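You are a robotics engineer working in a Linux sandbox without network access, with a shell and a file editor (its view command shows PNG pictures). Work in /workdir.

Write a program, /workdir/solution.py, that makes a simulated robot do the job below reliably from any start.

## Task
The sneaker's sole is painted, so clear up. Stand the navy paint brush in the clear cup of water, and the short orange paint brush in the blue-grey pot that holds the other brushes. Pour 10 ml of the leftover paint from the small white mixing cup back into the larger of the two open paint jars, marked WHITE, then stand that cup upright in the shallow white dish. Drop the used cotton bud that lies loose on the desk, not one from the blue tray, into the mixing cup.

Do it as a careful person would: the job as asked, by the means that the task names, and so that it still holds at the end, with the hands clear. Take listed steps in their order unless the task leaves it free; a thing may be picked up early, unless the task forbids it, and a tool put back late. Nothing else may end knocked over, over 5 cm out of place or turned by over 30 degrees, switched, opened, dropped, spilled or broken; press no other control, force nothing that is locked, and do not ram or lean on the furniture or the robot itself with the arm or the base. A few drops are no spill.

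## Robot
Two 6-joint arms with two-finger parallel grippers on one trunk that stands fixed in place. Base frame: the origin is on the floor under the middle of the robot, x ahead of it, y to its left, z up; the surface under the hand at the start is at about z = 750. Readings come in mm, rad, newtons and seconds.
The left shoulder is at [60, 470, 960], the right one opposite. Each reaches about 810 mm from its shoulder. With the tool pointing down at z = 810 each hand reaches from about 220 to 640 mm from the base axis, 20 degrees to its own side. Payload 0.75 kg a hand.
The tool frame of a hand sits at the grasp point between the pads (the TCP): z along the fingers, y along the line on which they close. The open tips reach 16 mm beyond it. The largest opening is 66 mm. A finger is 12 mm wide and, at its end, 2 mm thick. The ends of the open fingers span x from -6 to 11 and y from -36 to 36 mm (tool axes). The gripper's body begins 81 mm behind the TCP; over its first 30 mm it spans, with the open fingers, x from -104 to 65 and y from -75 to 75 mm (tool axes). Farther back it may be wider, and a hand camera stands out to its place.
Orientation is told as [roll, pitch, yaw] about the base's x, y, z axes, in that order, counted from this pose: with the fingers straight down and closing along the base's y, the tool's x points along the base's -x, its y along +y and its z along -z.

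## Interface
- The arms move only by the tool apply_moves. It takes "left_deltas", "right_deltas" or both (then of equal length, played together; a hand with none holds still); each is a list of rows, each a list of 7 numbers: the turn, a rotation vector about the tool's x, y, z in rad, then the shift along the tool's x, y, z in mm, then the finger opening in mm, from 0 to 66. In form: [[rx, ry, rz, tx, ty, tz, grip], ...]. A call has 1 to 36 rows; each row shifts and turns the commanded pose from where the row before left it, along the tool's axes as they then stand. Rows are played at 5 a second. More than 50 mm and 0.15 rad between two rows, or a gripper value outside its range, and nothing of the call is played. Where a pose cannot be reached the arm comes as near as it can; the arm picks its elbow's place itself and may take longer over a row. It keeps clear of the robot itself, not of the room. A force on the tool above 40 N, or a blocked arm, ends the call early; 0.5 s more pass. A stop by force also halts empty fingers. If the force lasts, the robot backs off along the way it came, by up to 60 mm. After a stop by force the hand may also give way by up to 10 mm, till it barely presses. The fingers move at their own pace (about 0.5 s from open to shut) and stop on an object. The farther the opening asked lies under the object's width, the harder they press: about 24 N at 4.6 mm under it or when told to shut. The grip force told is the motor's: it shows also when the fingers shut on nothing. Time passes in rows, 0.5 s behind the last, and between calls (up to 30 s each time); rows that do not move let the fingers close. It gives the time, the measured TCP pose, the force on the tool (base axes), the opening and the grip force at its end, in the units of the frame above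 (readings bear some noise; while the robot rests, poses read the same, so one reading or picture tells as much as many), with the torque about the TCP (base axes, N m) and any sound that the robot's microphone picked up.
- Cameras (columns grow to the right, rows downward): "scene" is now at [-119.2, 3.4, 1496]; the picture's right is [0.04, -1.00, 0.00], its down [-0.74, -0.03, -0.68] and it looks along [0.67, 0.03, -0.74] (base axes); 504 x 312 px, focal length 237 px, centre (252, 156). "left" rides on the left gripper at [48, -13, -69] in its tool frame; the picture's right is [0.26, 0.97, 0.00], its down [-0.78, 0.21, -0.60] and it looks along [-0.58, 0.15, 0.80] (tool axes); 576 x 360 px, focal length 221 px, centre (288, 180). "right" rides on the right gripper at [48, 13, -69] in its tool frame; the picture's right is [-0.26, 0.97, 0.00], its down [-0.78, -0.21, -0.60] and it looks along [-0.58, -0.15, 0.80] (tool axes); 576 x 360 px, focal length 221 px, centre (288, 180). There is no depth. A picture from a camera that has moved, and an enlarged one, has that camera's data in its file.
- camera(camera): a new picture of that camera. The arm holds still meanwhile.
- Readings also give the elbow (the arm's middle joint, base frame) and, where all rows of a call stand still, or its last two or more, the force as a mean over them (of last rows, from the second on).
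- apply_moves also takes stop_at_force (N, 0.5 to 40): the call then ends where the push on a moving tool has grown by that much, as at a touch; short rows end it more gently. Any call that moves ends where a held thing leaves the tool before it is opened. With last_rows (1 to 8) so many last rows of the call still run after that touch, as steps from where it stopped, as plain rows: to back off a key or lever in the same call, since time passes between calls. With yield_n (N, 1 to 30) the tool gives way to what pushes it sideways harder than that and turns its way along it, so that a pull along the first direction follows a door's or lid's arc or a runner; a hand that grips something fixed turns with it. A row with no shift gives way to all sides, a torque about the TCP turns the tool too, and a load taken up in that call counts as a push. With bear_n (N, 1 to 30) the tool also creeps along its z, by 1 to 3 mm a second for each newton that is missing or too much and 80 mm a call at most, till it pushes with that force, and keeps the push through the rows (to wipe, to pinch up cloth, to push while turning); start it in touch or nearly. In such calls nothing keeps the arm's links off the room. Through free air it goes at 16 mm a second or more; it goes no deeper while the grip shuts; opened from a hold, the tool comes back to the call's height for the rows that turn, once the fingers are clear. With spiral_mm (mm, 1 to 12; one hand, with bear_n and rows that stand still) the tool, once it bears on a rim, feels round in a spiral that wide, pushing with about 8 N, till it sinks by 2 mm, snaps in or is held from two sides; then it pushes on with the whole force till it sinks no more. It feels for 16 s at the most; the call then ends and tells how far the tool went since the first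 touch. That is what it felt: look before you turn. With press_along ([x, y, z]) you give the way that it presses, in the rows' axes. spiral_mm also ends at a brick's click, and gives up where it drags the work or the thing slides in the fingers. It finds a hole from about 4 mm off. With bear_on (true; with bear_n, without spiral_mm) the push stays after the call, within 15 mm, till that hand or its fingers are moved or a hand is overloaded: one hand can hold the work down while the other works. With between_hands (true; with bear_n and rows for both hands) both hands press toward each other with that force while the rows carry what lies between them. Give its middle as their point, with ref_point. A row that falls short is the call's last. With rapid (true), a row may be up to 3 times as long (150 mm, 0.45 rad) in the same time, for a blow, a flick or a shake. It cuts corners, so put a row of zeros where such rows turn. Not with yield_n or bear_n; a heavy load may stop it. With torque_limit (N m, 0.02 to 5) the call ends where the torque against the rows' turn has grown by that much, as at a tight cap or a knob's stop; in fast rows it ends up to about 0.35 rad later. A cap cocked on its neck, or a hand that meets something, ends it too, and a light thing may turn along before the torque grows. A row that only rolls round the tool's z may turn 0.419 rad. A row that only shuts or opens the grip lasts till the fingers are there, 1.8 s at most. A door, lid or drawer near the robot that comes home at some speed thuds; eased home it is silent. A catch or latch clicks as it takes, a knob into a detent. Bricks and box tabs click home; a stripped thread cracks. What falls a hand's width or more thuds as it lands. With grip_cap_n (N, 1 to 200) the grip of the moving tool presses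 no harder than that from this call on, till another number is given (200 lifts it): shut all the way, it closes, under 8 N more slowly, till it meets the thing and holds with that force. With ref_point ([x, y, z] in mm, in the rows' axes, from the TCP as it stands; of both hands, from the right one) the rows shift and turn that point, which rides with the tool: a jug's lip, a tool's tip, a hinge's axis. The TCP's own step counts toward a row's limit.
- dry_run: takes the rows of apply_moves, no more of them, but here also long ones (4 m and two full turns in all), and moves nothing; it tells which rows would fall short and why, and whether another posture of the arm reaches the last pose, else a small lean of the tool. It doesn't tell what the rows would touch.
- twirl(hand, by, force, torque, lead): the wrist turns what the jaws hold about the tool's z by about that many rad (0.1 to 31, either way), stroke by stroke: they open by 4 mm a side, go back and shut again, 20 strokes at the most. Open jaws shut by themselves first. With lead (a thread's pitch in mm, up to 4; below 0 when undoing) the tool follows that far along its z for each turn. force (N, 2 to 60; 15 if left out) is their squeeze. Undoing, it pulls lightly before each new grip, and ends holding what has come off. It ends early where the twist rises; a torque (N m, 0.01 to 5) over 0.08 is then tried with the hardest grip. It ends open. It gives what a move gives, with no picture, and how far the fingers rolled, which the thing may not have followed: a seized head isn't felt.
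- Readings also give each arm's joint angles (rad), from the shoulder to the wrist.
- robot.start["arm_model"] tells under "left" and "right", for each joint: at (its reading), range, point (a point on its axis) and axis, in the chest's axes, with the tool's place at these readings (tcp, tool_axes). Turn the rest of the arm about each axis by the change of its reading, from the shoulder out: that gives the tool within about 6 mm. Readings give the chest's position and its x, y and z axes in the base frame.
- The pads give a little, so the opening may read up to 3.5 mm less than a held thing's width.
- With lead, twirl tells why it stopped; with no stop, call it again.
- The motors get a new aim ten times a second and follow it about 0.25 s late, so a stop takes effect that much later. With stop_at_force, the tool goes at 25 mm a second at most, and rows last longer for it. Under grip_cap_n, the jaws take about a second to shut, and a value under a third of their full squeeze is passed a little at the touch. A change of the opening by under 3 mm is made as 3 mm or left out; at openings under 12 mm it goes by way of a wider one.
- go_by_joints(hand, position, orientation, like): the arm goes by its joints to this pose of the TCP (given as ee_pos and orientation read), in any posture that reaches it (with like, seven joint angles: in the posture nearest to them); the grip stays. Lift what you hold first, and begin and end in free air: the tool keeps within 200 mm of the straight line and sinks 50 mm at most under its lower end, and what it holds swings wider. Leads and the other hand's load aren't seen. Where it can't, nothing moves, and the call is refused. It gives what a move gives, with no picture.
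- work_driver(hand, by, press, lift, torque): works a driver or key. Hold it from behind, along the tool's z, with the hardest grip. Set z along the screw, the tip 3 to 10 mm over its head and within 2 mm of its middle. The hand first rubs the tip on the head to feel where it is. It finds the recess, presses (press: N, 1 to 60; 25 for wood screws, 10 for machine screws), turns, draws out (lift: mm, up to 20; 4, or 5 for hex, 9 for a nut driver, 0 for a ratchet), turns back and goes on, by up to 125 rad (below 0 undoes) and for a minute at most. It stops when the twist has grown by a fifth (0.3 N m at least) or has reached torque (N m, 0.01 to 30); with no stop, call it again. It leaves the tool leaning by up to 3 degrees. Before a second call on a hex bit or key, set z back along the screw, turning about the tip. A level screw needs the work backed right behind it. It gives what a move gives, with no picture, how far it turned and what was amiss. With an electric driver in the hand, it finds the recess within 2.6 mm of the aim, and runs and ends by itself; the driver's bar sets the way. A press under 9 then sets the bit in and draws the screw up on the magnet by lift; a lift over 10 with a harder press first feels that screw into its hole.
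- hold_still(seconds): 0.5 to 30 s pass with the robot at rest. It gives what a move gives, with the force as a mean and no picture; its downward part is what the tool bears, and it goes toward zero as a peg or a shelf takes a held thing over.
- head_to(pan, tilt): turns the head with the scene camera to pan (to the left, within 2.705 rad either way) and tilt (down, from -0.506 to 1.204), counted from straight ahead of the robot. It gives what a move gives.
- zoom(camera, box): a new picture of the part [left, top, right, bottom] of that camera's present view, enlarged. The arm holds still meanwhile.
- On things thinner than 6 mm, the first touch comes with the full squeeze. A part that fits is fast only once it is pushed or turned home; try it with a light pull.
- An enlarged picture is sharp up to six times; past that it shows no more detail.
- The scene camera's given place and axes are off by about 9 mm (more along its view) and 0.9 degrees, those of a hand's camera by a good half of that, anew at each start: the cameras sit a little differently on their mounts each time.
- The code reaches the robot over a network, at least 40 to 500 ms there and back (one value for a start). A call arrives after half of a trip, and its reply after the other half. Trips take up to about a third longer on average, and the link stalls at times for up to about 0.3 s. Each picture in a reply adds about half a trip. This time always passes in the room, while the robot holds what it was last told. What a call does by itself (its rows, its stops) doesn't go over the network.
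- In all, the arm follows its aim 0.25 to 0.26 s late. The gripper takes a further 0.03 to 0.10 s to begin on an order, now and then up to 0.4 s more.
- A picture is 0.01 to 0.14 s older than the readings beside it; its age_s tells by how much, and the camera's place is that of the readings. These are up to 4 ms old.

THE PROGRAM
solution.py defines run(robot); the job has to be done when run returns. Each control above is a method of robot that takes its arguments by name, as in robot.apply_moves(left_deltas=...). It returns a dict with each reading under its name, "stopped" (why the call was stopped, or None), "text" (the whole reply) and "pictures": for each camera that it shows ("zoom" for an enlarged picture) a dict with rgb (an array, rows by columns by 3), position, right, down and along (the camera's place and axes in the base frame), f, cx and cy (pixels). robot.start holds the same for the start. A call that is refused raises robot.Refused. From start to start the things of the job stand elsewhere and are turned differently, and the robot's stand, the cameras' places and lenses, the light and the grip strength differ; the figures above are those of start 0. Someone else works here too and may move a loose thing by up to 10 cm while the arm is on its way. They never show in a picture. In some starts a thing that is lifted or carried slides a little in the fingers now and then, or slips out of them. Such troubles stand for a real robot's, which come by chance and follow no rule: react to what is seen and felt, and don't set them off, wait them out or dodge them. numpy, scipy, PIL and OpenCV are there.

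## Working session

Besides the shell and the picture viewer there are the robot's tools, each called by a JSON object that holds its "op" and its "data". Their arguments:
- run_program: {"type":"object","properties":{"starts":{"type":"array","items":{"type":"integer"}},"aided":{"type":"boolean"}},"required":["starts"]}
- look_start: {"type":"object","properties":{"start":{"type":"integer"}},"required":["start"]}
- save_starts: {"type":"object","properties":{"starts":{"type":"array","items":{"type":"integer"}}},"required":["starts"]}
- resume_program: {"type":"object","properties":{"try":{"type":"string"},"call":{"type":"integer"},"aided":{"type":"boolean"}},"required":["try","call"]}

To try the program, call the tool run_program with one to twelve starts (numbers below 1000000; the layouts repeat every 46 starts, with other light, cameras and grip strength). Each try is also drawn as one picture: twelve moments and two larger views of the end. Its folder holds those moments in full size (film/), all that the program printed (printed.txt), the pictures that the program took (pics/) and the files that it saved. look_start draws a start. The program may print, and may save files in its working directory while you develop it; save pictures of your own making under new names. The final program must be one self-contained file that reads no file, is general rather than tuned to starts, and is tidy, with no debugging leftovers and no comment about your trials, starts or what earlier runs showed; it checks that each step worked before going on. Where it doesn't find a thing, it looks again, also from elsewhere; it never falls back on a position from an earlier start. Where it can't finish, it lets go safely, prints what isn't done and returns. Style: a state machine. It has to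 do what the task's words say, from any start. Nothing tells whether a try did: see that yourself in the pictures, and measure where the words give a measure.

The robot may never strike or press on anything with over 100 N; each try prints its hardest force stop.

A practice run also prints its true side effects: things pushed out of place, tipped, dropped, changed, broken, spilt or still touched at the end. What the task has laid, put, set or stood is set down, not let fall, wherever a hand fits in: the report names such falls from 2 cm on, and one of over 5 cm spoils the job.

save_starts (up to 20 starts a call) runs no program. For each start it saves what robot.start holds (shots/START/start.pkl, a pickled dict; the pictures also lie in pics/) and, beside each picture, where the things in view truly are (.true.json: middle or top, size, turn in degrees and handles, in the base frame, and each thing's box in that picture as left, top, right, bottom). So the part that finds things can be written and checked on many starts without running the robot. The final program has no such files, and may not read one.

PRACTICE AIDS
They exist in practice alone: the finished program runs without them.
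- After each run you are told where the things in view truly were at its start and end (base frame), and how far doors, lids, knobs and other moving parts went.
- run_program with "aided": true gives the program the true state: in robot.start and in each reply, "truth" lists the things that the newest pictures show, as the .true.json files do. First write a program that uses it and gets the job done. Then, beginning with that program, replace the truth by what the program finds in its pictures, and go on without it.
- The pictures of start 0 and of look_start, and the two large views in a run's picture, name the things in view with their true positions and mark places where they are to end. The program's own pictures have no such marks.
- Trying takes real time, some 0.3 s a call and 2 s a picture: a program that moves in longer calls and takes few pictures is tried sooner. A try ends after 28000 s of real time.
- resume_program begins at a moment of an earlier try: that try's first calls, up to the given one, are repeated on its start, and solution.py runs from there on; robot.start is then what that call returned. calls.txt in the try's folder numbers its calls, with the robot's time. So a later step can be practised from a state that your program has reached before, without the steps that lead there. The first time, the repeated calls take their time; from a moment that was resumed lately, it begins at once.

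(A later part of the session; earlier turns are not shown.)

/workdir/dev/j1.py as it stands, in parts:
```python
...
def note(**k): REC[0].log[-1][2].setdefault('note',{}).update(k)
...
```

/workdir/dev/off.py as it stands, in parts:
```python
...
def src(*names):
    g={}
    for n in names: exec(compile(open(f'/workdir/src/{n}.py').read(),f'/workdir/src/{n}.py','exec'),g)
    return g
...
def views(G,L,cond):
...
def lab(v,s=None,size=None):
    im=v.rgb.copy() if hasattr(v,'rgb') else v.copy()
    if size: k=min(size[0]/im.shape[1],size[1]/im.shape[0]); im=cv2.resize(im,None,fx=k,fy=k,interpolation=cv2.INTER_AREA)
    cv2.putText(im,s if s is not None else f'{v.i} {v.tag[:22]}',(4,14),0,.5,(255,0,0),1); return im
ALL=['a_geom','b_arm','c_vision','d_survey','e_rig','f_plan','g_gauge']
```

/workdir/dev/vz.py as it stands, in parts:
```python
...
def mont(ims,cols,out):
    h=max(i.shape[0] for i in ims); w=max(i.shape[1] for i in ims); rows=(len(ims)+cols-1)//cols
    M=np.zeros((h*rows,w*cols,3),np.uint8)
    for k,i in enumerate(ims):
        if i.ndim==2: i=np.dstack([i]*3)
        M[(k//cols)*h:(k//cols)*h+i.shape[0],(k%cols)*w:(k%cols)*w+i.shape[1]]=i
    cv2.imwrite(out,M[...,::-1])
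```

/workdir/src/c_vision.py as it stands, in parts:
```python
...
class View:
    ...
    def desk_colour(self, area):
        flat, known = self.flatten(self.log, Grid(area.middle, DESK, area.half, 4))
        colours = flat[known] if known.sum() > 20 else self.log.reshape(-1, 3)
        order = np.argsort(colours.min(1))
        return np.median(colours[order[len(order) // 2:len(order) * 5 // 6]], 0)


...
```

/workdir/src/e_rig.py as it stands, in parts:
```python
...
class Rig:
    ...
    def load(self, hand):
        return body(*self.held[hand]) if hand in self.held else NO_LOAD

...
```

```bash
cd /workdir && ./mk && cat src/a_geom.py src/b_arm.py
```

```text
"""Clears up the painting desk: brushes away, 10 ml of paint back, cup into the dish, bud into the cup.

The arms' readings are some degrees off, so every picture also refines a model of the arms and
cameras (Survey), and every move is planned in that model.  Lengths are in mm, angles in rad.
"""
import copy
import heapq
import itertools
from dataclasses import dataclass
from functools import partial

import cv2
import numpy as np
from scipy.ndimage import binary_dilation, gaussian_filter1d, label, map_coordinates
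from scipy.spatial.transform import Rotation

DEG = np.pi / 180
DESK = 750.0
AHEAD, UP = np.array([1.0, 0.0, 0.0]), np.array([0.0, 0.0, 1.0])
COMPASS = np.arange(0, 360, 15) * DEG
SIDE = {"left": 1.0, "right": -1.0}


class Trouble(Exception):
    """A step did not work out."""


class Missing(Trouble):
    """A thing is not to be had at the place where it was thought to be."""

    def __init__(self, thing, why="does not show"):
        super().__init__(f"the {thing.name} {why} where it was expected")
        self.thing = thing


# ---------------------------------------------------------------------------- geometry

def unit(v):
    return v / np.linalg.norm(v, axis=-1, keepdims=True)


def heading(angle):
    """Level unit vector(s) at this angle from the base's x."""
    return np.stack([np.cos(angle), np.sin(angle), np.zeros_like(angle, float)], -1)


def bearing(vector):
    return np.arctan2(vector[..., 1], vector[..., 0])


def rot(vector):
    return Rotation.from_rotvec(vector).as_matrix()


def rotvec(matrix):
    return Rotation.from_matrix(matrix).as_rotvec()


def rot_z(angle):
    axes = np.zeros(np.shape(angle) + (3, 3))
    axes[..., 0, 0] = axes[..., 1, 1] = np.cos(angle)
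    axes[..., 1, 0], axes[..., 0, 1], axes[..., 2, 2] = np.sin(angle), -np.sin(angle), 1
    return axes


def rot_y(angle):
    axes = np.zeros(np.shape(angle) + (3, 3))
    axes[..., 0, 0] = axes[..., 2, 2] = np.cos(angle)
    axes[..., 0, 2], axes[..., 2, 0], axes[..., 1, 1] = np.sin(angle), -np.sin(angle), 1
    return axes


def frame(axes, origin, own=(0, 0, 0)):
    """The pose(s) with these axes whose point `own` lies at `origin`."""
    origin = origin - (axes @ np.asarray(own, float)[..., None])[..., 0]
    pose = np.zeros(origin.shape[:-1] + (4, 4))
    pose[..., :3, :3], pose[..., :3, 3], pose[..., 3, 3] = axes, origin, 1
    return pose


def place(pose, points):
    return np.asarray(points, float) @ pose[:3, :3].T + pose[:3, 3]


def shifted(pose, shift):
    return frame(pose[..., :3, :3], pose[..., :3, 3] + shift)


def combinations(*values):
    """One flat array for each list of values, which together hold every combination."""
    return [column.ravel() for column in np.meshgrid(*values, indexing="ij")]


def turned(pose, turn, pivot):
    return frame(rot(turn), pivot, pivot) @ pose


def gap(a, b):
    """Distance and angle between two poses."""
    return np.linalg.norm(a[:3, 3] - b[:3, 3]), np.linalg.norm(rotvec(a[:3, :3].T @ b[:3, :3]))


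def between(a, b, shares):
    turn = rotvec(b[:3, :3] @ a[:3, :3].T)
    return [frame(rot(s * turn) @ a[:3, :3], a[:3, 3] + s * (b[:3, 3] - a[:3, 3])) for s in shares]


def tool_axes(yaw, tilt=0.0):
    """Fingers down, the camera on the side opposite to `yaw`; `tilt` lowers the camera's side."""
    return rot_z(yaw) @ rot_y(np.pi - tilt)


# ---------------------------------------------------------------------------- kinematics

UPPER_ARM = np.array([59.6, 0.0, 300.0])
FOREARM, WRIST_TO_TCP = 300.0, 199.8
JOINT_LOW = np.array([-2.0, -1.6, 0.5, -2.0, 0.3, -2.85])
JOINT_HIGH = np.array([2.0, 1.2, 2.85, 2.0, 2.05, 2.85])


def shoulder(hand):
    return np.array([60.0, 470.0 * SIDE[hand], 960.0])


def chain(hand, q):
    """The tool's pose, each joint's axis and a point on that axis."""
    sign = -SIDE[hand]
    base = rot_z(sign * q[0])
    upper = base @ rot_y(q[1])
    fore = upper @ rot_y(q[2])
    rolled = fore @ rot_z(sign * q[3])
    bent = rolled @ rot_y(q[4])
    elbow = shoulder(hand) + upper @ UPPER_ARM
    wrist = elbow + FOREARM * fore[:, 2]
    axes = np.array([sign * UP, base[:, 1], base[:, 1], sign * fore[:, 2], rolled[:, 1], sign * bent[:, 2]])
    points = np.array([shoulder(hand), shoulder(hand), elbow, wrist, wrist, wrist])
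    return frame(bent @ rot_z(sign * q[5]), wrist + WRIST_TO_TCP * bent[:, 2]), axes, points


def forward(hand, q):
    return chain(hand, q)[0]


def inverse(hand, pose):
    """Joint angles for the pose(s), elbow up; for one that is too far, the arm stretched toward it."""
    sign = -SIDE[hand]
    wrist = pose[..., :3, 3] - WRIST_TO_TCP * pose[..., :3, 2] - shoulder(hand)
    span, upper = np.linalg.norm(wrist, axis=-1), np.linalg.norm(UPPER_ARM)
    swing = bearing(wrist)
    slope = np.arccos(wrist[..., 2] / span)
    at_shoulder = np.arccos(np.clip((upper ** 2 + span ** 2 - FOREARM ** 2) / (2 * upper * span), -1, 1))
    at_wrist = np.arccos(np.clip((FOREARM ** 2 + span ** 2 - upper ** 2) / (2 * FOREARM * span), -1, 1))
    lift = slope - at_shoulder - np.arctan2(UPPER_ARM[0], UPPER_ARM[2])
    rest = rot_y(-slope - at_wrist) @ rot_z(-swing) @ pose[..., :3, :3]
    roll, spin = np.arctan2(rest[..., 1, 2], rest[..., 0, 2]), np.arctan2(rest[..., 2, 1], -rest[..., 2, 0])
    bend = np.arccos(np.clip(rest[..., 2, 2], -1, 1))
    return np.stack([sign * swing, lift, slope + at_wrist - lift, sign * roll, bend, sign * spin], -1)


def joint_room(q):
    """How far the joints are from the ends of the range in use; below zero outside it."""
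    return np.minimum(q - JOINT_LOW, JOINT_HIGH - q).min(-1)


# ---------------------------------------------------------------------------- motion

OPEN = 66.0
FOLDED = 2.2   # an elbow angle from which on the arm is so stiff that any touch shows as a force
FRICTION_LAG = DEG * np.array([[-0.25, -0.65, -0.45, -0.2, -0.2, -0.2],   # reading minus command, rising
                               [0.25, 1.5, 0.5, 0.2, 0.2, 0.2]])          # the same, falling
LEARNING = np.array([0.3, 0.8, 0.5, 0.3, 0.3, 0.3])                       # share of a new lag that is taken over


class Arm:
    """Drives one arm to wanted joint readings, leading each joint by what its friction takes."""

    def __init__(self, robot, hand):
        self.robot, self.hand = robot, hand
        self.grip = OPEN
        self.lag = FRICTION_LAG.copy()
        self.falling = np.zeros(6, int)
        self.take(robot.start)
        self.aim = self.pose

    def take(self, reply):
        hand = self.hand
        axes = Rotation.from_euler("xyz", reply[hand + "_orientation"]).as_matrix() @ rot_y(np.pi)
        self.pose = frame(axes, reply[hand + "_ee_pos"])
        self.q = inverse(hand, self.pose)
        self.force = np.array(reply[hand + "_contact_force"])
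        self.width = reply[hand + "_grip_width"]

    def rest(self, seconds=0.5):
        self.take(self.robot.hold_still(seconds=seconds))

    def go_afresh(self, pose):
        """Goes to a pose that is given outright, after which the commanded pose is known exactly."""
        angles = Rotation.from_matrix(pose[:3, :3] @ rot_y(np.pi)).as_euler("xyz")
        self.take(self.robot.go_by_joints(hand=self.hand, position=pose[:3, 3].tolist(), orientation=angles.tolist(),
                                          like=np.insert(inverse(self.hand, pose), 2, 0).tolist()))
        self.aim = pose

    def send(self, rows, **options):
        reply = self.robot.apply_moves(**{self.hand + "_deltas": rows}, **options)
        self.take(reply)
        if reply["stopped"]:
            self.aim = self.pose
            raise Trouble(f"the {self.hand} arm was stopped: {reply['stopped']}")
        if "out of reach" in reply["text"]:
            self.go_afresh(self.pose)
            raise Trouble(f"the {self.hand} arm fell short of a pose")

    def play(self, aims, **options):
        """Sends the commanded poses as rows."""
        rows = []
        for aim in aims:
            distance, angle = gap(self.aim, aim)
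            count = int(max(distance / 48, angle / 0.145)) + 1
            for pose in between(self.aim, aim, np.arange(1, count + 1) / count):
                step = np.linalg.inv(self.aim) @ pose
                rows.append([*map(float, rotvec(step[:3, :3])), *map(float, step[:3, 3]), float(self.grip)])
                self.aim = pose
        for first in range(0, len(rows), 36):
            self.send(rows[first:first + 36], **options)

    def follow(self, path, slack=0.25 * DEG):
        """Moves through the joint readings in `path`, a row for each; no joint turns back for less than `slack`."""
        command, expected = inverse(self.hand, self.aim), self.q.copy()
        lag, joints, driven, aims = self.lag.copy(), np.arange(6), np.zeros(6, bool), []
        short = np.abs(np.array(path) - self.q).max(0) < 3 * DEG
        lag[self.falling[short], joints[short]] = self.trailing()[short]
        for q in path:
            falling = q < expected
            moves = np.abs(q - expected) > np.where(falling == self.falling, 0.1 * DEG, slack)
            self.falling[moves], expected[moves] = falling[moves], q[moves]
            command[moves] = (q - lag[self.falling, joints])[moves]
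            driven |= moves
            aims.append(forward(self.hand, command))
        self.play(aims)
        self.lag[self.falling, joints] += driven * LEARNING * (self.trailing() - self.lag[self.falling, joints])

    def trailing(self):
        """Each joint's reading less its command, as far as friction and weight can account for it."""
        usual = FRICTION_LAG[self.falling, range(6)]
        return np.clip(self.q - inverse(self.hand, self.aim), usual - 1.5 * DEG, usual + 1.5 * DEG)

    def settle(self, q, within):
        for _ in range(3):
            distance, angle = gap(self.pose, forward(self.hand, q))
            if distance < within and angle < within * 0.5 * DEG:
                return
            self.follow([q])

    def set_grip(self, opening, **options):
        self.grip = opening
        self.play([self.aim] * 3, **options)

    def touch_down(self):
        """Sinks in small steps till the desk holds the hand up, then takes the pressure off without lifting."""
        friction, pressed = max(self.force[2], 4), 0.0
        for _ in range(14):
            height = self.pose[2, 3]
            self.play([shifted(self.aim, -2 * UP)])
            sunk = height - self.pose[2, 3]
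            pressed = max(pressed + 2 - sunk, 0)
            if pressed > 6.5 and self.force[2] < friction + 2 and self.q[2] > FOLDED:
                self.aim = shifted(self.aim, pressed * UP)   # the robot has kept its command clear of its own body
                break
            if sunk < 0.5 and (self.force[2] > friction + 4.5 or pressed > 6.5):
                return self.play([shifted(self.aim, pressed * UP)])
        raise Trouble(f"the {self.hand} hand does not meet the desk")

    def pinch(self):
        """Shuts the fingers on a stick on the desk: gently at first, and easing off for as long as their tips drag."""
        height = self.pose[2, 3]
        self.set_grip(0, grip_cap_n=6)
        for _ in range(4):
            if self.width < 9 or self.pose[2, 3] > height + 0.6:
                break
            self.play([shifted(self.aim, 1.2 * UP)] * 3)
        self.set_grip(0, grip_cap_n=200)


def paced(hand, path, step):
    """Resamples a joint path into rows of at most `step` mm that start and end gently."""
    path = np.array(path)
    poses = [forward(hand, q) for q in path]
    lengths = [max(d, 300 * a, 1e-6) for d, a in itertools.starmap(gap, itertools.pairwise(poses))]
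    reach = np.r_[0, np.cumsum(lengths)]
    count = int(reach[-1] / step) + (3 if reach[-1] > step / 2 else 1)
    speed = np.minimum(1, np.minimum(np.arange(1, count + 1), np.arange(count, 0, -1)) / 2.5)
    stops = np.cumsum(speed) / speed.sum() * reach[-1]
    return np.stack([np.interp(stops, reach, joint) for joint in path.T], 1)
```

```bash
cd /workdir && cat src/c_vision.py
```

```text
# ---------------------------------------------------------------------------- the things

@dataclass(frozen=True)
class Round:
    """A thing that is known by a level circle: a bright rim `band` wide, or a dark disc if that is 0."""
    name: str
    radius: float
    level: float
    band: float
    colour: str
    girth: float
    height: float
    bore: tuple = ()   # heights and inner radii, from the floor to the rim

    def inner_radius(self, height):
        return np.interp(height, *zip(*self.bore))

    def volume(self, low, high):
        """The ml that fit in between two heights."""
        return np.pi * (self.inner_radius(np.linspace(low, high, 20)) ** 2).mean() * (high - low) / 1000

    def outline(self):
        """Points on the circle, the direction across it and the width of the band there."""
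        across = heading(np.arange(32) * np.pi / 16)
        return self.radius * across + self.level * UP, across, np.full(32, self.band)


@dataclass(frozen=True)
class Stick:
    """A long thing lying along its own x, known by its shaft from `tail` to `neck`."""
    name: str
    length: float
    tail: float
    neck: float
    thick: float
    colour: str

    @property
    def level(self):
        return self.thick / 2

    def axis(self, along):
        return np.multiply.outer(along, AHEAD) + self.level * UP

    def widths(self, along):
        if self.colour == "white":
            return np.where(np.abs(along) > 25, self.thick, 2.6)
        share = (along - self.tail) / (self.neck - self.tail)
        return np.interp(share, [0, 0.4, 0.75, 1], [3.6, 6.0, self.thick, 6.0])

    def outline(self):
        """Points along the shaft and, unless it is as pale as the desk, at its ends, where the band's width is 0."""
        along, ends = np.linspace(self.tail + 5, self.neck - 5, 24), 4 * (self.colour != "white")
        points = self.axis(np.r_[along, [self.tail] * ends, [self.neck] * ends]) - 0.5 * UP
        across = np.array([[0.0, 1, 0]] * 24 + [[-1, 0, 0]] * ends + [[1, 0, 0]] * ends)
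        return points, across, np.r_[self.widths(along), np.zeros(2 * ends)]


CUP = Round("mixing cup", 26.3, 45.3, 1.4, "white", 27, 45.3, ((2, 19.6), (21.3, 21.7), (45.3, 25.7)))
JAR = Round("white paint jar", 18.75, 42.3, 1.8, "white", 21, 42.3, ((31.3, 19.9), (31.7, 18.3), (42.3, 18.1)))
DISH = Round("white dish", 34.8, 29, 2.2, "white", 36, 29, ((7.5, 20), (29, 33.7)))
CUP_IN_DISH = Round("cup in the dish", 26.3, 52.8, 1.4, "white", 36, 52.8, ((9.5, 19.6), (28.8, 21.7), (52.8, 25.7)))
GLASS = Round("cup of water", 30.2, 59, 0, "water", 34, 85, ((5, 26), (85, 32.3)))
POT = Round("brush pot", 33.5, 100, 0, "slate", 38, 100, ((5, 31), (100, 33.5)))
CAPS = [Round(colour + " jar", 21.0, 44.2, 0, colour, 22, 45) for colour in ("yellow", "red", "green")]
NAVY = Stick("navy brush", 200, -100, 57.5, 7, "navy")
ORANGE = Stick("orange brush", 150, -75, 32.5, 7, "orange")
OTHER_BRUSH = Stick("brush in the pot", 190, -95, 45, 7, "warm")
BUD = Stick("cotton bud", 72, -35.5, 35.5, 5, "white")

HAS_COLOUR = {  # tests on the logarithm of red, green and blue against the desk's
    "white": lambda r, g, b: (g > -0.6) & (abs(r - g) < 0.07) & (abs(b - g) < 0.14),
    "water": lambda r, g, b: (-1.0 < g) & (g < -0.15) & (0.04 < g - r) & (g - r < 0.4) & (abs(b - g) < 0.12),
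    "slate": lambda r, g, b: (g < -0.9) & (-0.1 < b - r) & (b - r < 0.7),
    "yellow": lambda r, g, b: (g > -0.6) & (g - b > 0.6),
    "red": lambda r, g, b: (r - g > 0.6) & (abs(g - b) < 0.4),
    "green": lambda r, g, b: (g - r > 0.35) & (g > b),
    "navy": lambda r, g, b: (g < -0.15) & (b > g),
    "orange": lambda r, g, b: (r - b > 0.8) & (r - g > 0.27 * (r - b)) & (r - g < 0.6 * (r - b)),
    "warm": lambda r, g, b: r - b > 0.4,
}
CHANNEL = {  # weights of those logarithms under which a shaft or rim stands out, or a disc is dark
    "white": (0.33, 0.34, 0.33), "water": (0.6, 0.4, 0), "slate": (0.2, 0.4, 0.4), "yellow": (0, 0, 1),
    "red": (0, 0.5, 0.5), "green": (1, 0, 0), "navy": (-0.5, -0.5, 0), "orange": (0.5, 0, -1),
    "warm": (1, 0, -1),
}


def clear_contrast(thing):
    """The step in its channel that counts as a clear edge of this thing."""
    return {"white": 0.035, "water": 0.05}.get(thing.colour, 0.15)


# ---------------------------------------------------------------------------- pictures

class View:
    """A picture with its camera's pose (right, down, along) and a mask of what is not hidden."""

    def __init__(self, picture):
        self.rgb = np.asarray(picture["rgb"])
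        self.f, self.centre = picture["f"], np.array([picture["cx"], picture["cy"]], float)
        self.pose = frame(np.column_stack([picture[k] for k in ("right", "down", "along")]), picture["position"])
        self.log = np.log(self.rgb.astype(np.float32) + 10)
        self.clear = np.ones(self.rgb.shape[:2], np.uint8)

    def posed(self, pose):
        """The same picture with the camera's pose given in another frame."""
        other = copy.copy(self)
        other.pose = pose
        return other

    def project(self, points):
        """Pixel and depth of points in the base frame."""
        local = (np.asarray(points, float) - self.pose[:3, 3]) @ self.pose[:3, :3]
        depth = np.maximum(local[..., 2], 1.0)
        return self.centre + self.f * local[..., :2] / depth[..., None], depth

    def hide(self, points, margin):
        """Masks the convex body with these corners."""
        pixels, depth = self.project(points)
        polygon = cv2.convexHull(np.clip(pixels[depth > 1], -2e4, 2e4).astype(np.int32))
        if polygon is not None:
            cv2.fillConvexPoly(self.clear, polygon, 0)
            cv2.polylines(self.clear, [polygon], True, 0, int(2 * margin * self.f / depth.max()) + 1)

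    def sees(self, points):
        pixels, depth = self.project(points)
        return (sample(self.clear, pixels, order=0, mode="constant") > 0) & (depth > 1)

    def colour(self, points):
        pixels = self.project(points)[0]
        return np.array([np.median(sample(self.log[..., k], pixels)) for k in range(3)])

    def channel(self, colour):
        return self.log @ np.float32(CHANNEL[colour])

    def flatten(self, image, grid):
        """The picture as it lies on a grid's plane, and where it is known."""
        to_camera = np.linalg.inv(self.pose) @ grid.to_base
        lens = np.array([[self.f, 0, self.centre[0] - 0.5], [0, self.f, self.centre[1] - 0.5], [0, 0, 1]])
        warp, flags = lens @ to_camera[:3], cv2.INTER_LINEAR | cv2.WARP_INVERSE_MAP
        flat = cv2.warpPerspective(image, warp, grid.size, flags=flags, borderMode=cv2.BORDER_REPLICATE)
        known = cv2.warpPerspective(self.clear, warp, grid.size, flags=cv2.WARP_INVERSE_MAP) > 0
        columns, rows = np.arange(grid.size[0]), np.arange(grid.size[1])[:, None]
        return flat, known & (warp[2, 0] * columns + warp[2, 1] * rows + warp[2, 2] > 1)

    def desk_colour(self, area):
        flat, known = self.flatten(self.log, Grid(area.middle, DESK, area.half, 4))
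        colours = flat[known] if known.sum() > 20 else self.log.reshape(-1, 3)
        order = np.argsort(colours.min(1))
        return np.median(colours[order[len(order) // 2:len(order) * 5 // 6]], 0)


class Grid:
    """Pixels `step` mm apart on a level plane; the columns run along `yaw`."""

    def __init__(self, middle, z, half, step, yaw=0.0):
        self.size = tuple(2 * int(h / step) + 1 for h in half)
        axes = rot_z(yaw)[:, :2] * step
        corner = np.r_[middle[:2], z] - axes @ (np.array(self.size) // 2)
        self.to_base = np.vstack([np.column_stack([axes, corner]), [0, 0, 1]])

    def point(self, row, column):
        return (np.stack([column, row, np.ones_like(row)], -1) @ self.to_base.T)[..., :3]


@dataclass
class Area:
    middle: np.ndarray
    half: tuple

    def corners(self, height):
        ways = np.column_stack(combinations((1, -1), (1, -1), (0, 1)))
        return np.r_[self.middle[:2], DESK] + ways * [*self.half, height]

    def holds(self, points):
        return (np.abs(points[..., :2] - self.middle[:2]) <= self.half).all(-1)


WORK_AREA = Area(np.array([430.0, -20.0]), (235, 540))


def sample(image, pixels, order=1, mode="nearest"):
    return map_coordinates(image, [pixels[..., 1] - 0.5, pixels[..., 0] - 0.5], order=order, mode=mode)


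def edge_field(image, contrast):
    """Edges as complex numbers: twice the gradient's angle, and a length that levels off at 1."""
    smooth = cv2.GaussianBlur(image, (0, 0), 0.7)
    slope = np.atleast_3d(cv2.Sobel(smooth, cv2.CV_32F, 1, 0) + 1j * cv2.Sobel(smooth, cv2.CV_32F, 0, 1)) / 8
    return (slope ** 2).mean(2) / ((np.abs(slope) ** 2).mean(2) + (contrast / 2) ** 2)


def blurred(field, blur):
    return cv2.GaussianBlur(field.real, (0, 0), blur) + 1j * cv2.GaussianBlur(field.imag, (0, 0), blur)


def edge_votes(field, pixels, ahead):
    """How well the edges at these pixels run toward the pixels `ahead`, from -1 to 1."""
    way = (ahead - pixels) @ [1, 1j] + 1e-9
    return -(sample(field, pixels, mode="constant") * np.conj(way) / way).real


CLIMB_STEPS = np.array([np.zeros(6)] + [sign * row for sign in (1, -1) for row in [
    *np.eye(6), *(np.eye(6)[i] + way * np.eye(6)[j] for i in range(3) for j in range(3, 6) for way in (1, -1))]])


def best_climb(score, trials, fields, strides, apart):
    """The best score and change (turn, shift) that is reached uphill from the best few trials, field by field."""
    scores = np.concatenate([score(part, fields[0]) for part in np.array_split(trials, len(trials) // 500 + 1)])
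    starts, results = [], []
    for trial in trials[np.argsort(-scores)[:200]]:
        if len(starts) < 6 and all(np.abs(trial - other).max() > apart for other in starts):
            starts.append(trial)
    for change in starts:
        for field, stride in zip(fields, strides):
            for _ in range(15):
                values = score(change + stride * CLIMB_STEPS, field)
                change = change + stride * CLIMB_STEPS[values.argmax()]
                if values.argmax() == 0:
                    break
        results.append((values.max(), change))
    return max(results, key=lambda result: result[0])


def peaks(score, count, spacing):
    """Row and column of the best local maxima."""
    rows, columns = np.nonzero(score >= np.maximum(cv2.dilate(score, np.ones((spacing, spacing))), 1e-3))
    best = np.argsort(-score[rows, columns])[:count]
    return list(zip(rows[best], columns[best]))


def lying_at(state):
    """The frame(s) of a thing that is at x, y and turned by yaw."""
    return frame(rot_z(state[..., 2]), state * [1, 1, 0] + DESK * UP)


@dataclass
class Trace:
    """Where a picture shows a thing's outline: for each point found, a line through the picture."""
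    points: np.ndarray    # in the thing's own frame
    normals: np.ndarray   # across the outline in the picture
    offsets: np.ndarray   # of that line from the picture's centre, in focal lengths
    sigmas: np.ndarray
    shown: float          # share of the outline that is in view
    quality: float        # how clearly that share shows, 0 to 1
    shift: float          # mm between the outline and where it was expected

    @property
    def clear(self):
        return self.quality > 0.7 and self.shown > 0.3

    @property
    def missing(self):
        return self.quality < 0.7 and self.shown > 0.3


def trace(view, thing, pose, reach):
    """Follows a thing's outline in the picture, up to `reach` mm from where `pose` puts it."""
    own, across, widths = thing.outline()
    shown = view.sees(place(pose, own))
    if isinstance(thing, Round) and thing in CAPS:   # only against the desk is a cap's edge clear
        shown &= (across @ pose[:3, :3].T) @ unit(pose[:3, 3] + thing.level * UP - view.pose[:3, 3]) > -0.05
    if shown.sum() < 8:
        return Trace(own[:0], np.zeros((0, 2)), np.zeros(0), np.zeros(0), shown.mean(), 0.0, 0.0)
    own, across, widths = own[shown], across[shown], widths[shown]
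    points = place(pose, own)
    pixels, depth = view.project(points)
    scale = view.f / depth
    tangents = unit(view.project(place(pose, own + 0.2 * np.cross(UP, across)))[0] - pixels)
    outward = view.project(place(pose, own + across))[0] - pixels
    normals = tangents[:, ::-1] * [1, -1]
    normals *= np.sign((normals * outward).sum(1))[:, None]
    is_stick = isinstance(thing, Stick)
    per_mm = (normals * outward).sum(1)
    half = np.maximum(0.9, widths / 2 * (scale if is_stick else per_mm))
    pitch = max(0.5, np.median(scale) * np.clip(reach / 25, 1 / 6, 1 / 3))
    farthest = int(reach * np.median(scale) / pitch)
    steps = np.arange(-farthest - farthest // 3 - 5, farthest + farthest // 3 + 6) * pitch
    spread = np.where(widths > 0, 1.0, 0.3 if is_stick else 1.0) * np.maximum(scale, 1)
    image = view.channel(thing.colour)

    def slopes(aside):
        spots = pixels[:, None] + (steps + aside[:, None])[..., None] * normals[:, None]
        profile = np.mean([sample(image, spots + (k * spread[:, None] * tangents)[:, None])
                           for k in (-1.4, -0.7, 0, 0.7, 1.4)], 0)
        return 3 * gaussian_filter1d(profile, 1.5, order=1, mode="nearest")

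    rising, falling = slopes(-half * (widths > 0)), -slopes(half * (widths > 0))
    band = rising + falling
    if not is_stick:   # a rim that is wide enough to show both edges may be darker than what lies beside it
        either = np.maximum(rising, -0.6 * rising) + np.maximum(falling, -0.6 * falling)
        band = np.where(half[:, None] > 1.2, either, band)
    response = np.where((widths > 0)[:, None], band / 2, falling if is_stick else rising) / clear_contrast(thing)
    clarity = np.tanh(cv2.dilate(response, np.ones((1, 3))).clip(0))
    bulge = own[:, 0] * (normals @ normals[0]) * (widths > 0) if is_stick else np.ones(len(own))
    whole, third = np.arange(-farthest, farthest + 1), np.arange(-(farthest // 3), farthest // 3 + 1)
    shifts = np.column_stack(combinations(whole, whole, third))   # in the picture, and a turn or a change of size
    lengths = np.linalg.norm(shifts * [1, 1, 3], axis=1)
    shifts, lengths = shifts[lengths <= farthest], lengths[lengths <= farthest]
    bins = np.rint(shifts @ np.vstack([normals.T, bulge / (np.abs(bulge).max() + 1e-9)])).astype(int) + len(steps) // 2
    rows = np.arange(len(own))
    scores = (clarity + 0.3 * np.tanh(response / 2))[rows, bins].mean(1) - 1e-3 * lengths
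    if is_stick:   # seen aslant, a ferrule's far end comes near enough to pass for the handle's
        scores[(np.abs(steps[bins]) > reach * per_mm + 2)[:, widths == 0].any(1)] = -np.inf
    best = scores.argmax()
    window = bins[best][:, None] + np.arange(-3, 4)
    top = window[rows, response[rows[:, None], window].argmax(1)]
    before, peak, after = (response[rows, top + k] for k in (-1, 0, 1))
    good = (peak > 0.4) & (peak >= before) & (peak >= after)
    moved = steps[top] + pitch * (before - after) / np.minimum(2 * (before - 2 * peak + after), -1e-9)
    offsets = (((pixels - view.centre) * normals).sum(1) + moved) / view.f
    sigmas = np.hypot(0.5 / view.f, 0.4 / depth) * np.where(is_stick & (widths == 0), 2.5, 1)
    return Trace(own[good], normals[good], offsets[good], sigmas[good], shown.mean(),
                 clarity[rows, bins[best]].mean(), lengths[best] * pitch / np.median(scale))


def find_round(view, thing, area):
    """Places that show this round thing's circle and colour."""
    grid = Grid(area.middle, DESK + thing.level, np.add(area.half, thing.radius), 1.0)
    flat, known = view.flatten(view.log, grid)
    field = edge_field(flat @ np.float32(CHANNEL[thing.colour]), clear_contrast(thing)) * known
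    span = np.arange(-int(thing.radius) - 3, int(thing.radius) + 4)
    spots = span + 1j * span[:, None]
    ring = np.exp(-0.5 * (np.abs(spots) - thing.radius) ** 2)
    ring = ring / ring.sum() * np.exp(2j * np.angle(spots))
    score = sum(cv2.filter2D(np.float32(part(field)), -1, np.float32(part(ring)), borderType=cv2.BORDER_CONSTANT)
                for part in (np.real, np.imag))
    desk, inside = view.desk_colour(area), spots[np.abs(spots) < 0.8 * thing.radius]
    found = []
    for row, column in peaks(score, 25, 9):
        middle = grid.point(row, column)
        if area.holds(middle):
            rows = np.clip(row + inside.imag.astype(int), 0, flat.shape[0] - 1)
            columns = np.clip(column + inside.real.astype(int), 0, flat.shape[1] - 1)
            disc = flat[rows, columns][known[rows, columns]]
            if len(disc) > len(inside) / 2 and HAS_COLOUR[thing.colour](*(np.median(disc, 0) - desk)):
                found.append((score[row, column], np.r_[middle[:2], 0.0]))
    if thing is JAR:   # its lid shows the same ring, but no wall under it
        edges = blurred(edge_field(view.log, 0.06), 1)
        for index, (score, state) in enumerate(found):
            around = heading(bearing(view.pose[:2, 3] - state[:2]) + np.linspace(-1.3, 1.3, 16))
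            foot = place(lying_at(state), 20.5 * np.stack([around, around + 0.01 * np.cross(UP, around)]))
            found[index] = (score + edge_votes(edges, *view.project(foot)[0]).mean(), state)
    return sorted(found, key=lambda candidate: -candidate[0])


def find_lines(area, level, step, turn, reach, rate):
    """The best lines in an area, as (score, state); `rate(grid)` scores those along a grid's rows."""
    found = []
    for yaw in np.arange(0, np.pi, turn):
        grid = Grid(area.middle, DESK + level, np.abs(rot_z(yaw)[:2, :2]) @ area.half + reach, step, yaw)
        score = rate(grid)
        found += [(score[peak], np.r_[grid.point(*peak)[:2], yaw]) for peak in peaks(score, 6, 15)]
    apart = []
    for score, state in sorted(found, key=lambda candidate: -candidate[0]):
        if area.holds(state) and all(np.linalg.norm(state[:2] - other[:2]) > 30 for _, other in apart):
            apart.append((score, state))
    return apart


def beside(image, rows, columns=0):
    """The image moved by so many rows and columns, one way and the other."""
    return [np.roll(image, (way * rows, way * columns), (0, 1)) for way in (1, -1)]


def ridges(image, rows, slack=0.0):
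    """How much brighter each pixel is than both of those so many rows away."""
    above, below = (image - other for other in beside(image, rows))
    return np.minimum((above + below) / 2, 3 * np.minimum(above, below) + slack)


def find_bud(view, area):
    """Places on the bare desk, within the work area, that show a fine line with a bright bulb at each end."""
    tint = view.log - view.desk_colour(area)
    image = np.dstack([view.channel("white"), np.float32((np.ptp(tint, axis=2) < 0.25) & (tint.min(2) > -0.8))])

    def rate(grid):
        flat, known = view.flatten(image, grid)
        gray = cv2.GaussianBlur(flat[..., 0], (0, 0), 2.5, sigmaY=0.5)
        bright = cv2.dilate(np.tanh(ridges(gray, 4, 0.03) / 0.1), np.ones((3, 1)))
        fine = cv2.dilate(np.tanh((2 * gray - sum(beside(gray, 2))) / 0.12), np.ones((3, 1)))
        line, bare = cv2.blur(fine, (65, 1)), cv2.blur(flat[..., 1] * known, (81, 13))
        around = np.maximum(*beside(cv2.blur(fine, (15, 1)), 0, 47)) + np.maximum(*beside(line, 10))
        return ((np.minimum(*beside(bright, 0, 29)) + line) / 2 - 0.35 * around) * np.clip(4 * bare - 3, 0, 1)

    return [(score, state) for score, state in find_lines(area, BUD.level, 1.0, 4 * DEG, 55, rate)
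            if score > 0.5 and WORK_AREA.holds(state)]


def find_brush(view, thing, area):
    """Places that show a handle of this brush's colour; those off the bare desk count for less."""
    image = view.channel(thing.colour)
    if thing is NAVY:   # closes the gloss along the handle
        image = cv2.morphologyEx(image, cv2.MORPH_CLOSE, np.ones((3, 3)))

    def rate(grid):
        flat, known = view.flatten(image, grid)
        ridge = ridges(cv2.GaussianBlur(flat, (0, 0), 2.5, sigmaY=0.6), 4)
        return cv2.blur(np.clip(ridge / 0.5, -0.3, 1) * known, (int((thing.neck - thing.tail) / 1.5), 1))

    found, desk = [], view.desk_colour(area)
    for score, line in find_lines(area, thing.level, 1.5, 2 * DEG, thing.length / 2, rate)[:8]:
        state = brush_state(view, image, thing, line)
        handle, aside = place(lying_at(state), thing.outline()[0]), 9 * heading(state[2] + np.pi / 2)
        handle = handle[view.sees(handle)]
        if len(handle):
            own, *flanks = (view.colour(handle + way * aside) - desk for way in (0, 1, -1))
            if HAS_COLOUR["navy" if thing is NAVY else "warm"](*own):
                bare = np.min(flanks) > -0.8 and np.ptp(flanks, axis=1).max() < 0.3
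                found.append((score * (1 if bare else 0.5), state))
    return sorted(found, key=lambda candidate: -candidate[0])[:2]


def brush_state(view, image, thing, line):
    """Finds from its taper and its ferrule which way round a brush lies on this line, from its handle's ends where."""
    strip, known = view.flatten(np.dstack([image, view.channel("white")]),
                                Grid(line, DESK + thing.level, (170, 8), 0.5, line[2]))
    (flat, gray), (ground, light) = strip.transpose(2, 0, 1), np.minimum(strip[0], strip[-1]).T
    depth = np.median((flat - ground).max(0)[260:420])
    widths = 0.5 * np.clip(2 * (flat - ground) / max(depth, 0.1) - 0.5, 0, 1).sum(0)
    dark = np.tanh((light - gray.min(0)) / 0.3)
    usable = known.all(0) & (np.maximum(flat[0], flat[-1]) < np.median(ground) + depth / 2) \
        & (light > np.percentile(light, 75) - 0.8)
    way, shift = combinations((1, -1), np.arange(-80.0, 81))
    own = way[:, None] * (np.linspace(-170, 170, len(widths)) - shift[:, None])
    errors = np.select([np.abs(own) > thing.length / 2, own < thing.neck],
                       [widths + dark, np.abs(widths - thing.widths(own))], np.abs(widths - 2) / 2 + 2 * (1 - dark))
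    rough = np.argmin(errors @ usable)
    ends = np.exp(-((own - thing.tail) / 3) ** 2) - np.exp(-((own - thing.neck) / 3) ** 2)
    near = (way == way[rough]) & (np.abs(shift - shift[rough]) <= 25)
    best = np.argmax(np.where(near, way * (ends @ (np.gradient(widths) * usable)), -np.inf))
    return np.r_[line[:2] + shift[best] * heading(line[2])[:2], line[2] + (way[best] < 0) * np.pi]


def find(view, thing, area):
    """Places in the area where the picture may show the thing, as (score, state), best first."""
    if thing is BUD:
        return find_bud(view, area)
    return (find_round if isinstance(thing, Round) else find_brush)(view, thing, area)
```

```bash
cd /workdir && ls runs | tail -60 | tr '\n' ' '; ls runs/*/log.pkl | wc -l; cat dev/vz.py; cat py
```

```text
044_start105 044_start106 044_start107 044_start108 044_start109 044_start110 044_start111 044_start112 044_start113 044_start90 044_start91 045_start114 045_start116 045_start117 045_start118 045_start119 045_start120 045_start121 045_start122 045_start123 045_start138 045_start161 046_start139 046_start140 046_start141 046_start142 046_start143 046_start144 046_start146 046_start148 046_start149 046_start191 046_start239 047_start149 048_start100 048_start101 048_start149 048_start54 048_start59 048_start68 049_start276 049_start277 049_start278 049_start279 049_start280 049_start281 049_start282 049_start283 049_start284 049_start285 049_start286 049_start287 050_start106 050_start140 050_start149 050_start278 050_start54 050_start59 050_start68 050_start83 122
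import numpy as np, cv2, pickle
def load(run): return pickle.load(open(f'/workdir/runs/{run}/log.pkl','rb'))
def pics(log):
    out=[]; last=None
    for i,(n,k,o) in enumerate(log):
        if 'left_ee_pos' in o: last=o
        for c,p in o.get('pictures',{}).items():
            p=dict(p); p['cam']=k.get('camera',c); p['i']=i; p['state']=last; p['truth']=o.get('truth'); p['tag']=o.get('tag') or ''; p['est']=o.get('est'); p['kind']=c; out.append(p)
    return out
def proj(p,P):
    d=np.asarray(P,float)-p['position']; z=d@p['along']
    return np.stack([p['cx']+p['f']*(d@p['right'])/z,p['cy']+p['f']*(d@p['down'])/z],-1),z
def circ(c,r,n=90):
    a=np.linspace(0,2*np.pi,n); return np.array(c,float)+r*np.stack([np.cos(a),np.sin(a),0*a],1)
def draw(img,uv,col,s=1,closed=False):
    cv2.polylines(img,[np.round(((uv)*s-0.5)*16).astype(np.int32)],closed,col,1,cv2.LINE_AA,4)
def overlay(p,truth,s=1.6):
    img=cv2.resize(p['rgb'],None,fx=s,fy=s,interpolation=cv2.INTER_CUBIC)
    for t in truth:
        if 'size' not in t: continue
        c=np.array(t['centre'])
        if t['size'][0]<1.2*t['size'][1]:
            P=circ([c[0],c[1],t['foot_top_z'][1]],t['size'][0]/2)
        else:
            a=np.radians(t['yaw']); e=np.radians(t['tilt']); d=np.array([np.cos(a)*np.cos(e),np.sin(a)*np.cos(e),np.sin(e)])*t['size'][0]/2
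            P=np.array([c-d,c+d])
        uv,z=proj(p,P)
        if z.min()>10: draw(img,uv,(255,0,0),s)
    return img
def mont(ims,cols,out):
    h=max(i.shape[0] for i in ims); w=max(i.shape[1] for i in ims); rows=(len(ims)+cols-1)//cols
    M=np.zeros((h*rows,w*cols,3),np.uint8)
    for k,i in enumerate(ims):
        if i.ndim==2: i=np.dstack([i]*3)
        M[(k//cols)*h:(k//cols)*h+i.shape[0],(k%cols)*w:(k%cols)*w+i.shape[1]]=i
    cv2.imwrite(out,M[...,::-1])
#!/bin/bash
cd /workdir; PYTHONPATH=$PYTHONPATH:/workdir/dev exec python "$@"
```

```bash
cd /workdir && cat > tmp/potset.py <<'E'
from off import *
import os
G=src(*ALL)
out=[]
for d in sorted(glob.glob('runs/*/log.pkl')):
    r=d.split('/')[1]
    if int(r[:3])<25: continue
    try: L=load(r)
    except Exception as e: continue
    V=views(G,L,lambda t,n,k:t.startswith('verify_stick:orange') or t.startswith('inspect_pot'))
    for a,b in zip(V,V[1:]):
        if b.zoom and not a.zoom and 'brush pot' in b.note['marks']:
            st=b.note['marks']['brush pot']; spot=np.r_[st[:2],850]
            desk=a.desk_colour(G['Area'](spot,(150,150)))
            pose=np.linalg.inv(G['lying_at'](st*[1,1,0]))@b.pose
            out.append(dict(run=r,i=b.i,tag=b.tag,rgb=b.rgb,f=b.f,centre=b.centre,pose=pose,clear=b.clear,desk=desk,others=b.note.get('standing',{}).get('brush pot'),truth=b.truth,state=st))
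    print(r,len(V),end='; ')
pickle.dump(out,open('tmp/potset.pkl','wb')); print(len(out))
E
time ./py tmp/potset.py; grep -n "def around" -A8 src/d_survey.py; grep -n "def close_up" -B1 -A22 src/e_rig.py; grep -n "def viewpoint" -A28 src/e_rig.py
```

```text
025_start52 4; 025_start53 6; 025_start54 4; 025_start55 4; 025_start56 4; 025_start57 4; 026_start56 2; 027_start58 4; 028_start58 4; 029_start58 4; 029_start59 6; 029_start62 4; 029_start64 4; 029_start65 4; 029_start68 4; 030_start46 4; 030_start59 4; 030_start63 4; 030_start69 4; 035_start101 4; 035_start52 4; 035_start59 6; 035_start63 4; 035_start77 4; 036_start101 4; 036_start147 4; 036_start53 6; 036_start55 4; 037_start100 4; 037_start102 4; 037_start103 4; 037_start145 4; 037_start193 4; 037_start92 4; 037_start93 6; 037_start94 4; 037_start95 4; 037_start96 4; 037_start97 4; 037_start98 4; 038_start101 4; 038_start147 4; 038_start193 4; 038_start94 4; 038_start95 4; 038_start97 4; 040_start38 4; 040_start39 4; 041_start38 4; 041_start39 4; 042_start39 2; 047_start149 4; 048_start100 4; 048_start101 4; 048_start149 4; 048_start54 4; 048_start59 4; 048_start68 4; 119
62:    def around(self, thing, view):
63-        """A picture posed in a thing's own frame."""
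64-        return view.posed(np.linalg.inv(lying_at(self.state(thing))) @ view.pose)
65-
66-    def offsets(self, hand):
67-        """True joint angles less their readings, as near the posture of the last picture."""
68-        return self.x[self.joints[hand]] + self.x[self.latest[hand]]
69-
70-    def mount(self, hand):
344-
345:    def close_up(self, hand, vessel, most=3.0):
346-        """Looks at a vessel; gives the whole picture and an enlarged one."""
347-        return self.look(hand, vessel, self.survey.spot(vessel) + hull(vessel) * [1.3, 1.3, 1.1], most)
348-
349-    def viewpoint(self, hand, spot, turn, tilt, distance):
350-        """A free pose from which the camera has this spot just above the fingertips, as near as can be
351-        to the one asked for; `turn` counts from the arm's own direction."""
352-        turns, tilts, extras = combinations(np.arange(-120, 121, 15) * DEG, np.arange(-30, 46, 5) * DEG,
353-                                            range(0, 200, 15))
354-        sight = unit(np.array([-0.28, 0.075 * SIDE[hand], 1.0]))
355-        poses = frame(tool_axes(bearing(spot - shoulder(hand)) + turns, tilts), spot,
356-                      camera_mount(hand)[:3, 3] + np.outer(distance + extras, sight))
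357-        obstacles, load = self.obstacles(), self.load(hand)
358-        costs = np.abs(turns - turn) + 2 * np.abs(tilts - tilt) + extras / 60
359-        index = self.easiest(hand, costs, poses[:, None],
360-                             lambda _, path: 4 * self.crowding(hand, path, obstacles, OPEN, load))[1]
361-        if index is None:
362-            raise Trouble(f"the {hand} arm has no view of {spot.round()}")
363-        return poses[index]
364-
365-    def calibrate(self, hand, spot):
366-        """Finds an arm's errors from pictures of the things round this spot."""
367-        pictures = []
349:    def viewpoint(self, hand, spot, turn, tilt, distance):
350-        """A free pose from which the camera has this spot just above the fingertips, as near as can be
351-        to the one asked for; `turn` counts from the arm's own direction."""
352-        turns, tilts, extras = combinations(np.arange(-120, 121, 15) * DEG, np.arange(-30, 46, 5) * DEG,
353-                                            range(0, 200, 15))
354-        sight = unit(np.array([-0.28, 0.075 * SIDE[hand], 1.0]))
355-        poses = frame(tool_axes(bearing(spot - shoulder(hand)) + turns, tilts), spot,
356-                      camera_mount(hand)[:3, 3] + np.outer(distance + extras, sight))
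357-        obstacles, load = self.obstacles(), self.load(hand)
358-        costs = np.abs(turns - turn) + 2 * np.abs(tilts - tilt) + extras / 60
359-        index = self.easiest(hand, costs, poses[:, None],
360-                             lambda _, path: 4 * self.crowding(hand, path, obstacles, OPEN, load))[1]
361-        if index is None:
362-            raise Trouble(f"the {hand} arm has no view of {spot.round()}")
363-        return poses[index]
364-
365-    def calibrate(self, hand, spot):
366-        """Finds an arm's errors from pictures of the things round this spot."""
367-        pictures = []
368-        for views in (((0, 0, 300), (70, -15, 290), (0, -30, 280), (-70, -10, 290)), ((35, 10, 360), (-35, -20, 360))):
369-            for turn, tilt, distance in views:
370-                self.travel(hand, self.viewpoint(hand, spot, turn * DEG, tilt * DEG, distance))
371-                pictures.append(self.picture(hand))
372-            self.survey.take_tips(hand, [view for _, view in pictures])
373-            self.survey.solve()
374-            for _, view in pictures:
375-                self.mask_fingers(hand, view, OPEN)
376-            for first in range(len(pictures)):
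377-                trial, matches = self.survey.fork(), []
real	0m11.576s
user	0m5.413s
sys	0m3.898s
```

```bash
cd /workdir && cat > tmp/neg.py <<'E'
from off import *
ims=[]
for d in sorted(glob.glob('runs/050_*/pot.pkl'))[:4]:
    for p in pickle.load(open(d,'rb'))[:4]:
        ims.append(lab(p['rgb'],d[14:18]+str(p['view']),(440,280)))
mont(ims,4,'tmp/a.png')
E
./py tmp/neg.py
```

```text
(no output)
```

View /workdir/tmp/a.png

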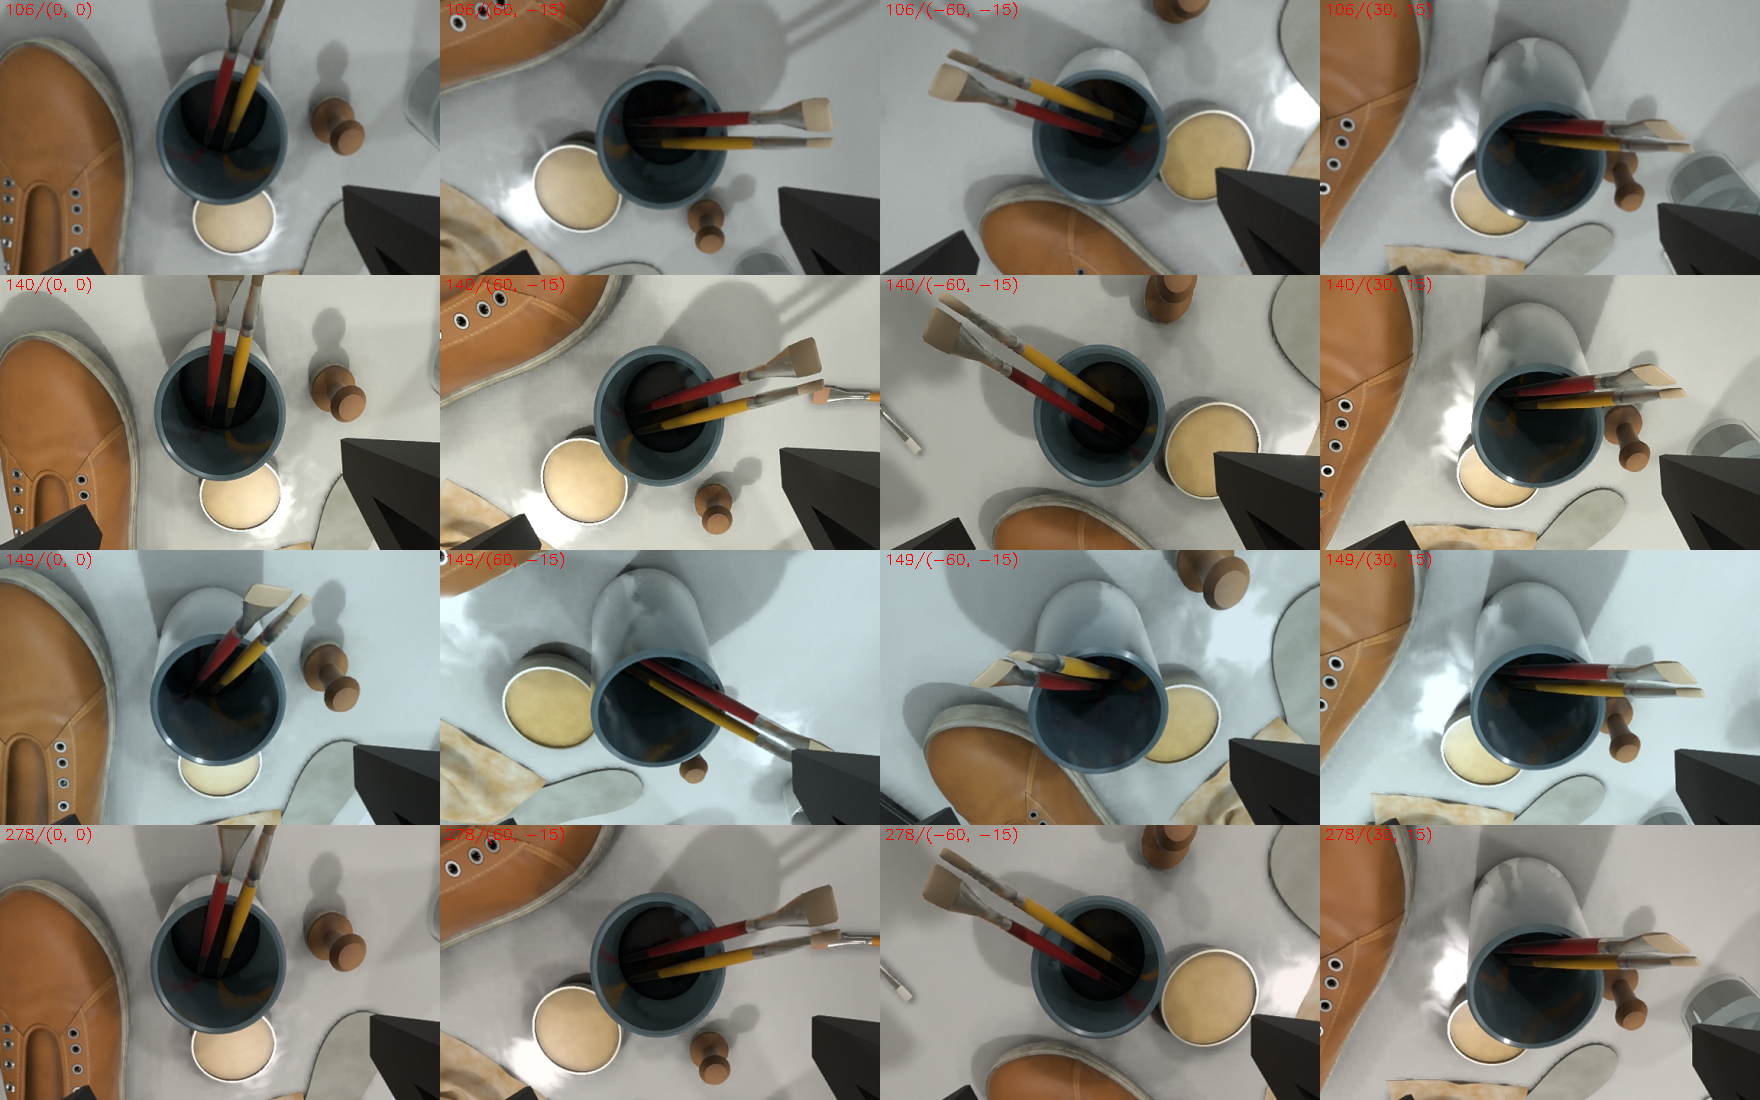

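```bash
cd /workdir && cat > tmp/pos.py <<'E'
from off import *
G=src(*ALL)
S=pickle.load(open('tmp/potset.pkl','rb'))
P=[p for p in S if p['tag'].startswith('verify')]
print(len(P))
ims=[lab(p['rgb'],p['run'][:3]+p['run'][9:]+' %d'%p['i'],(352,220)) for p in P[::2][:30]]
mont(ims,5,'tmp/a.png')
E
./py tmp/pos.py
```

```text
61
```

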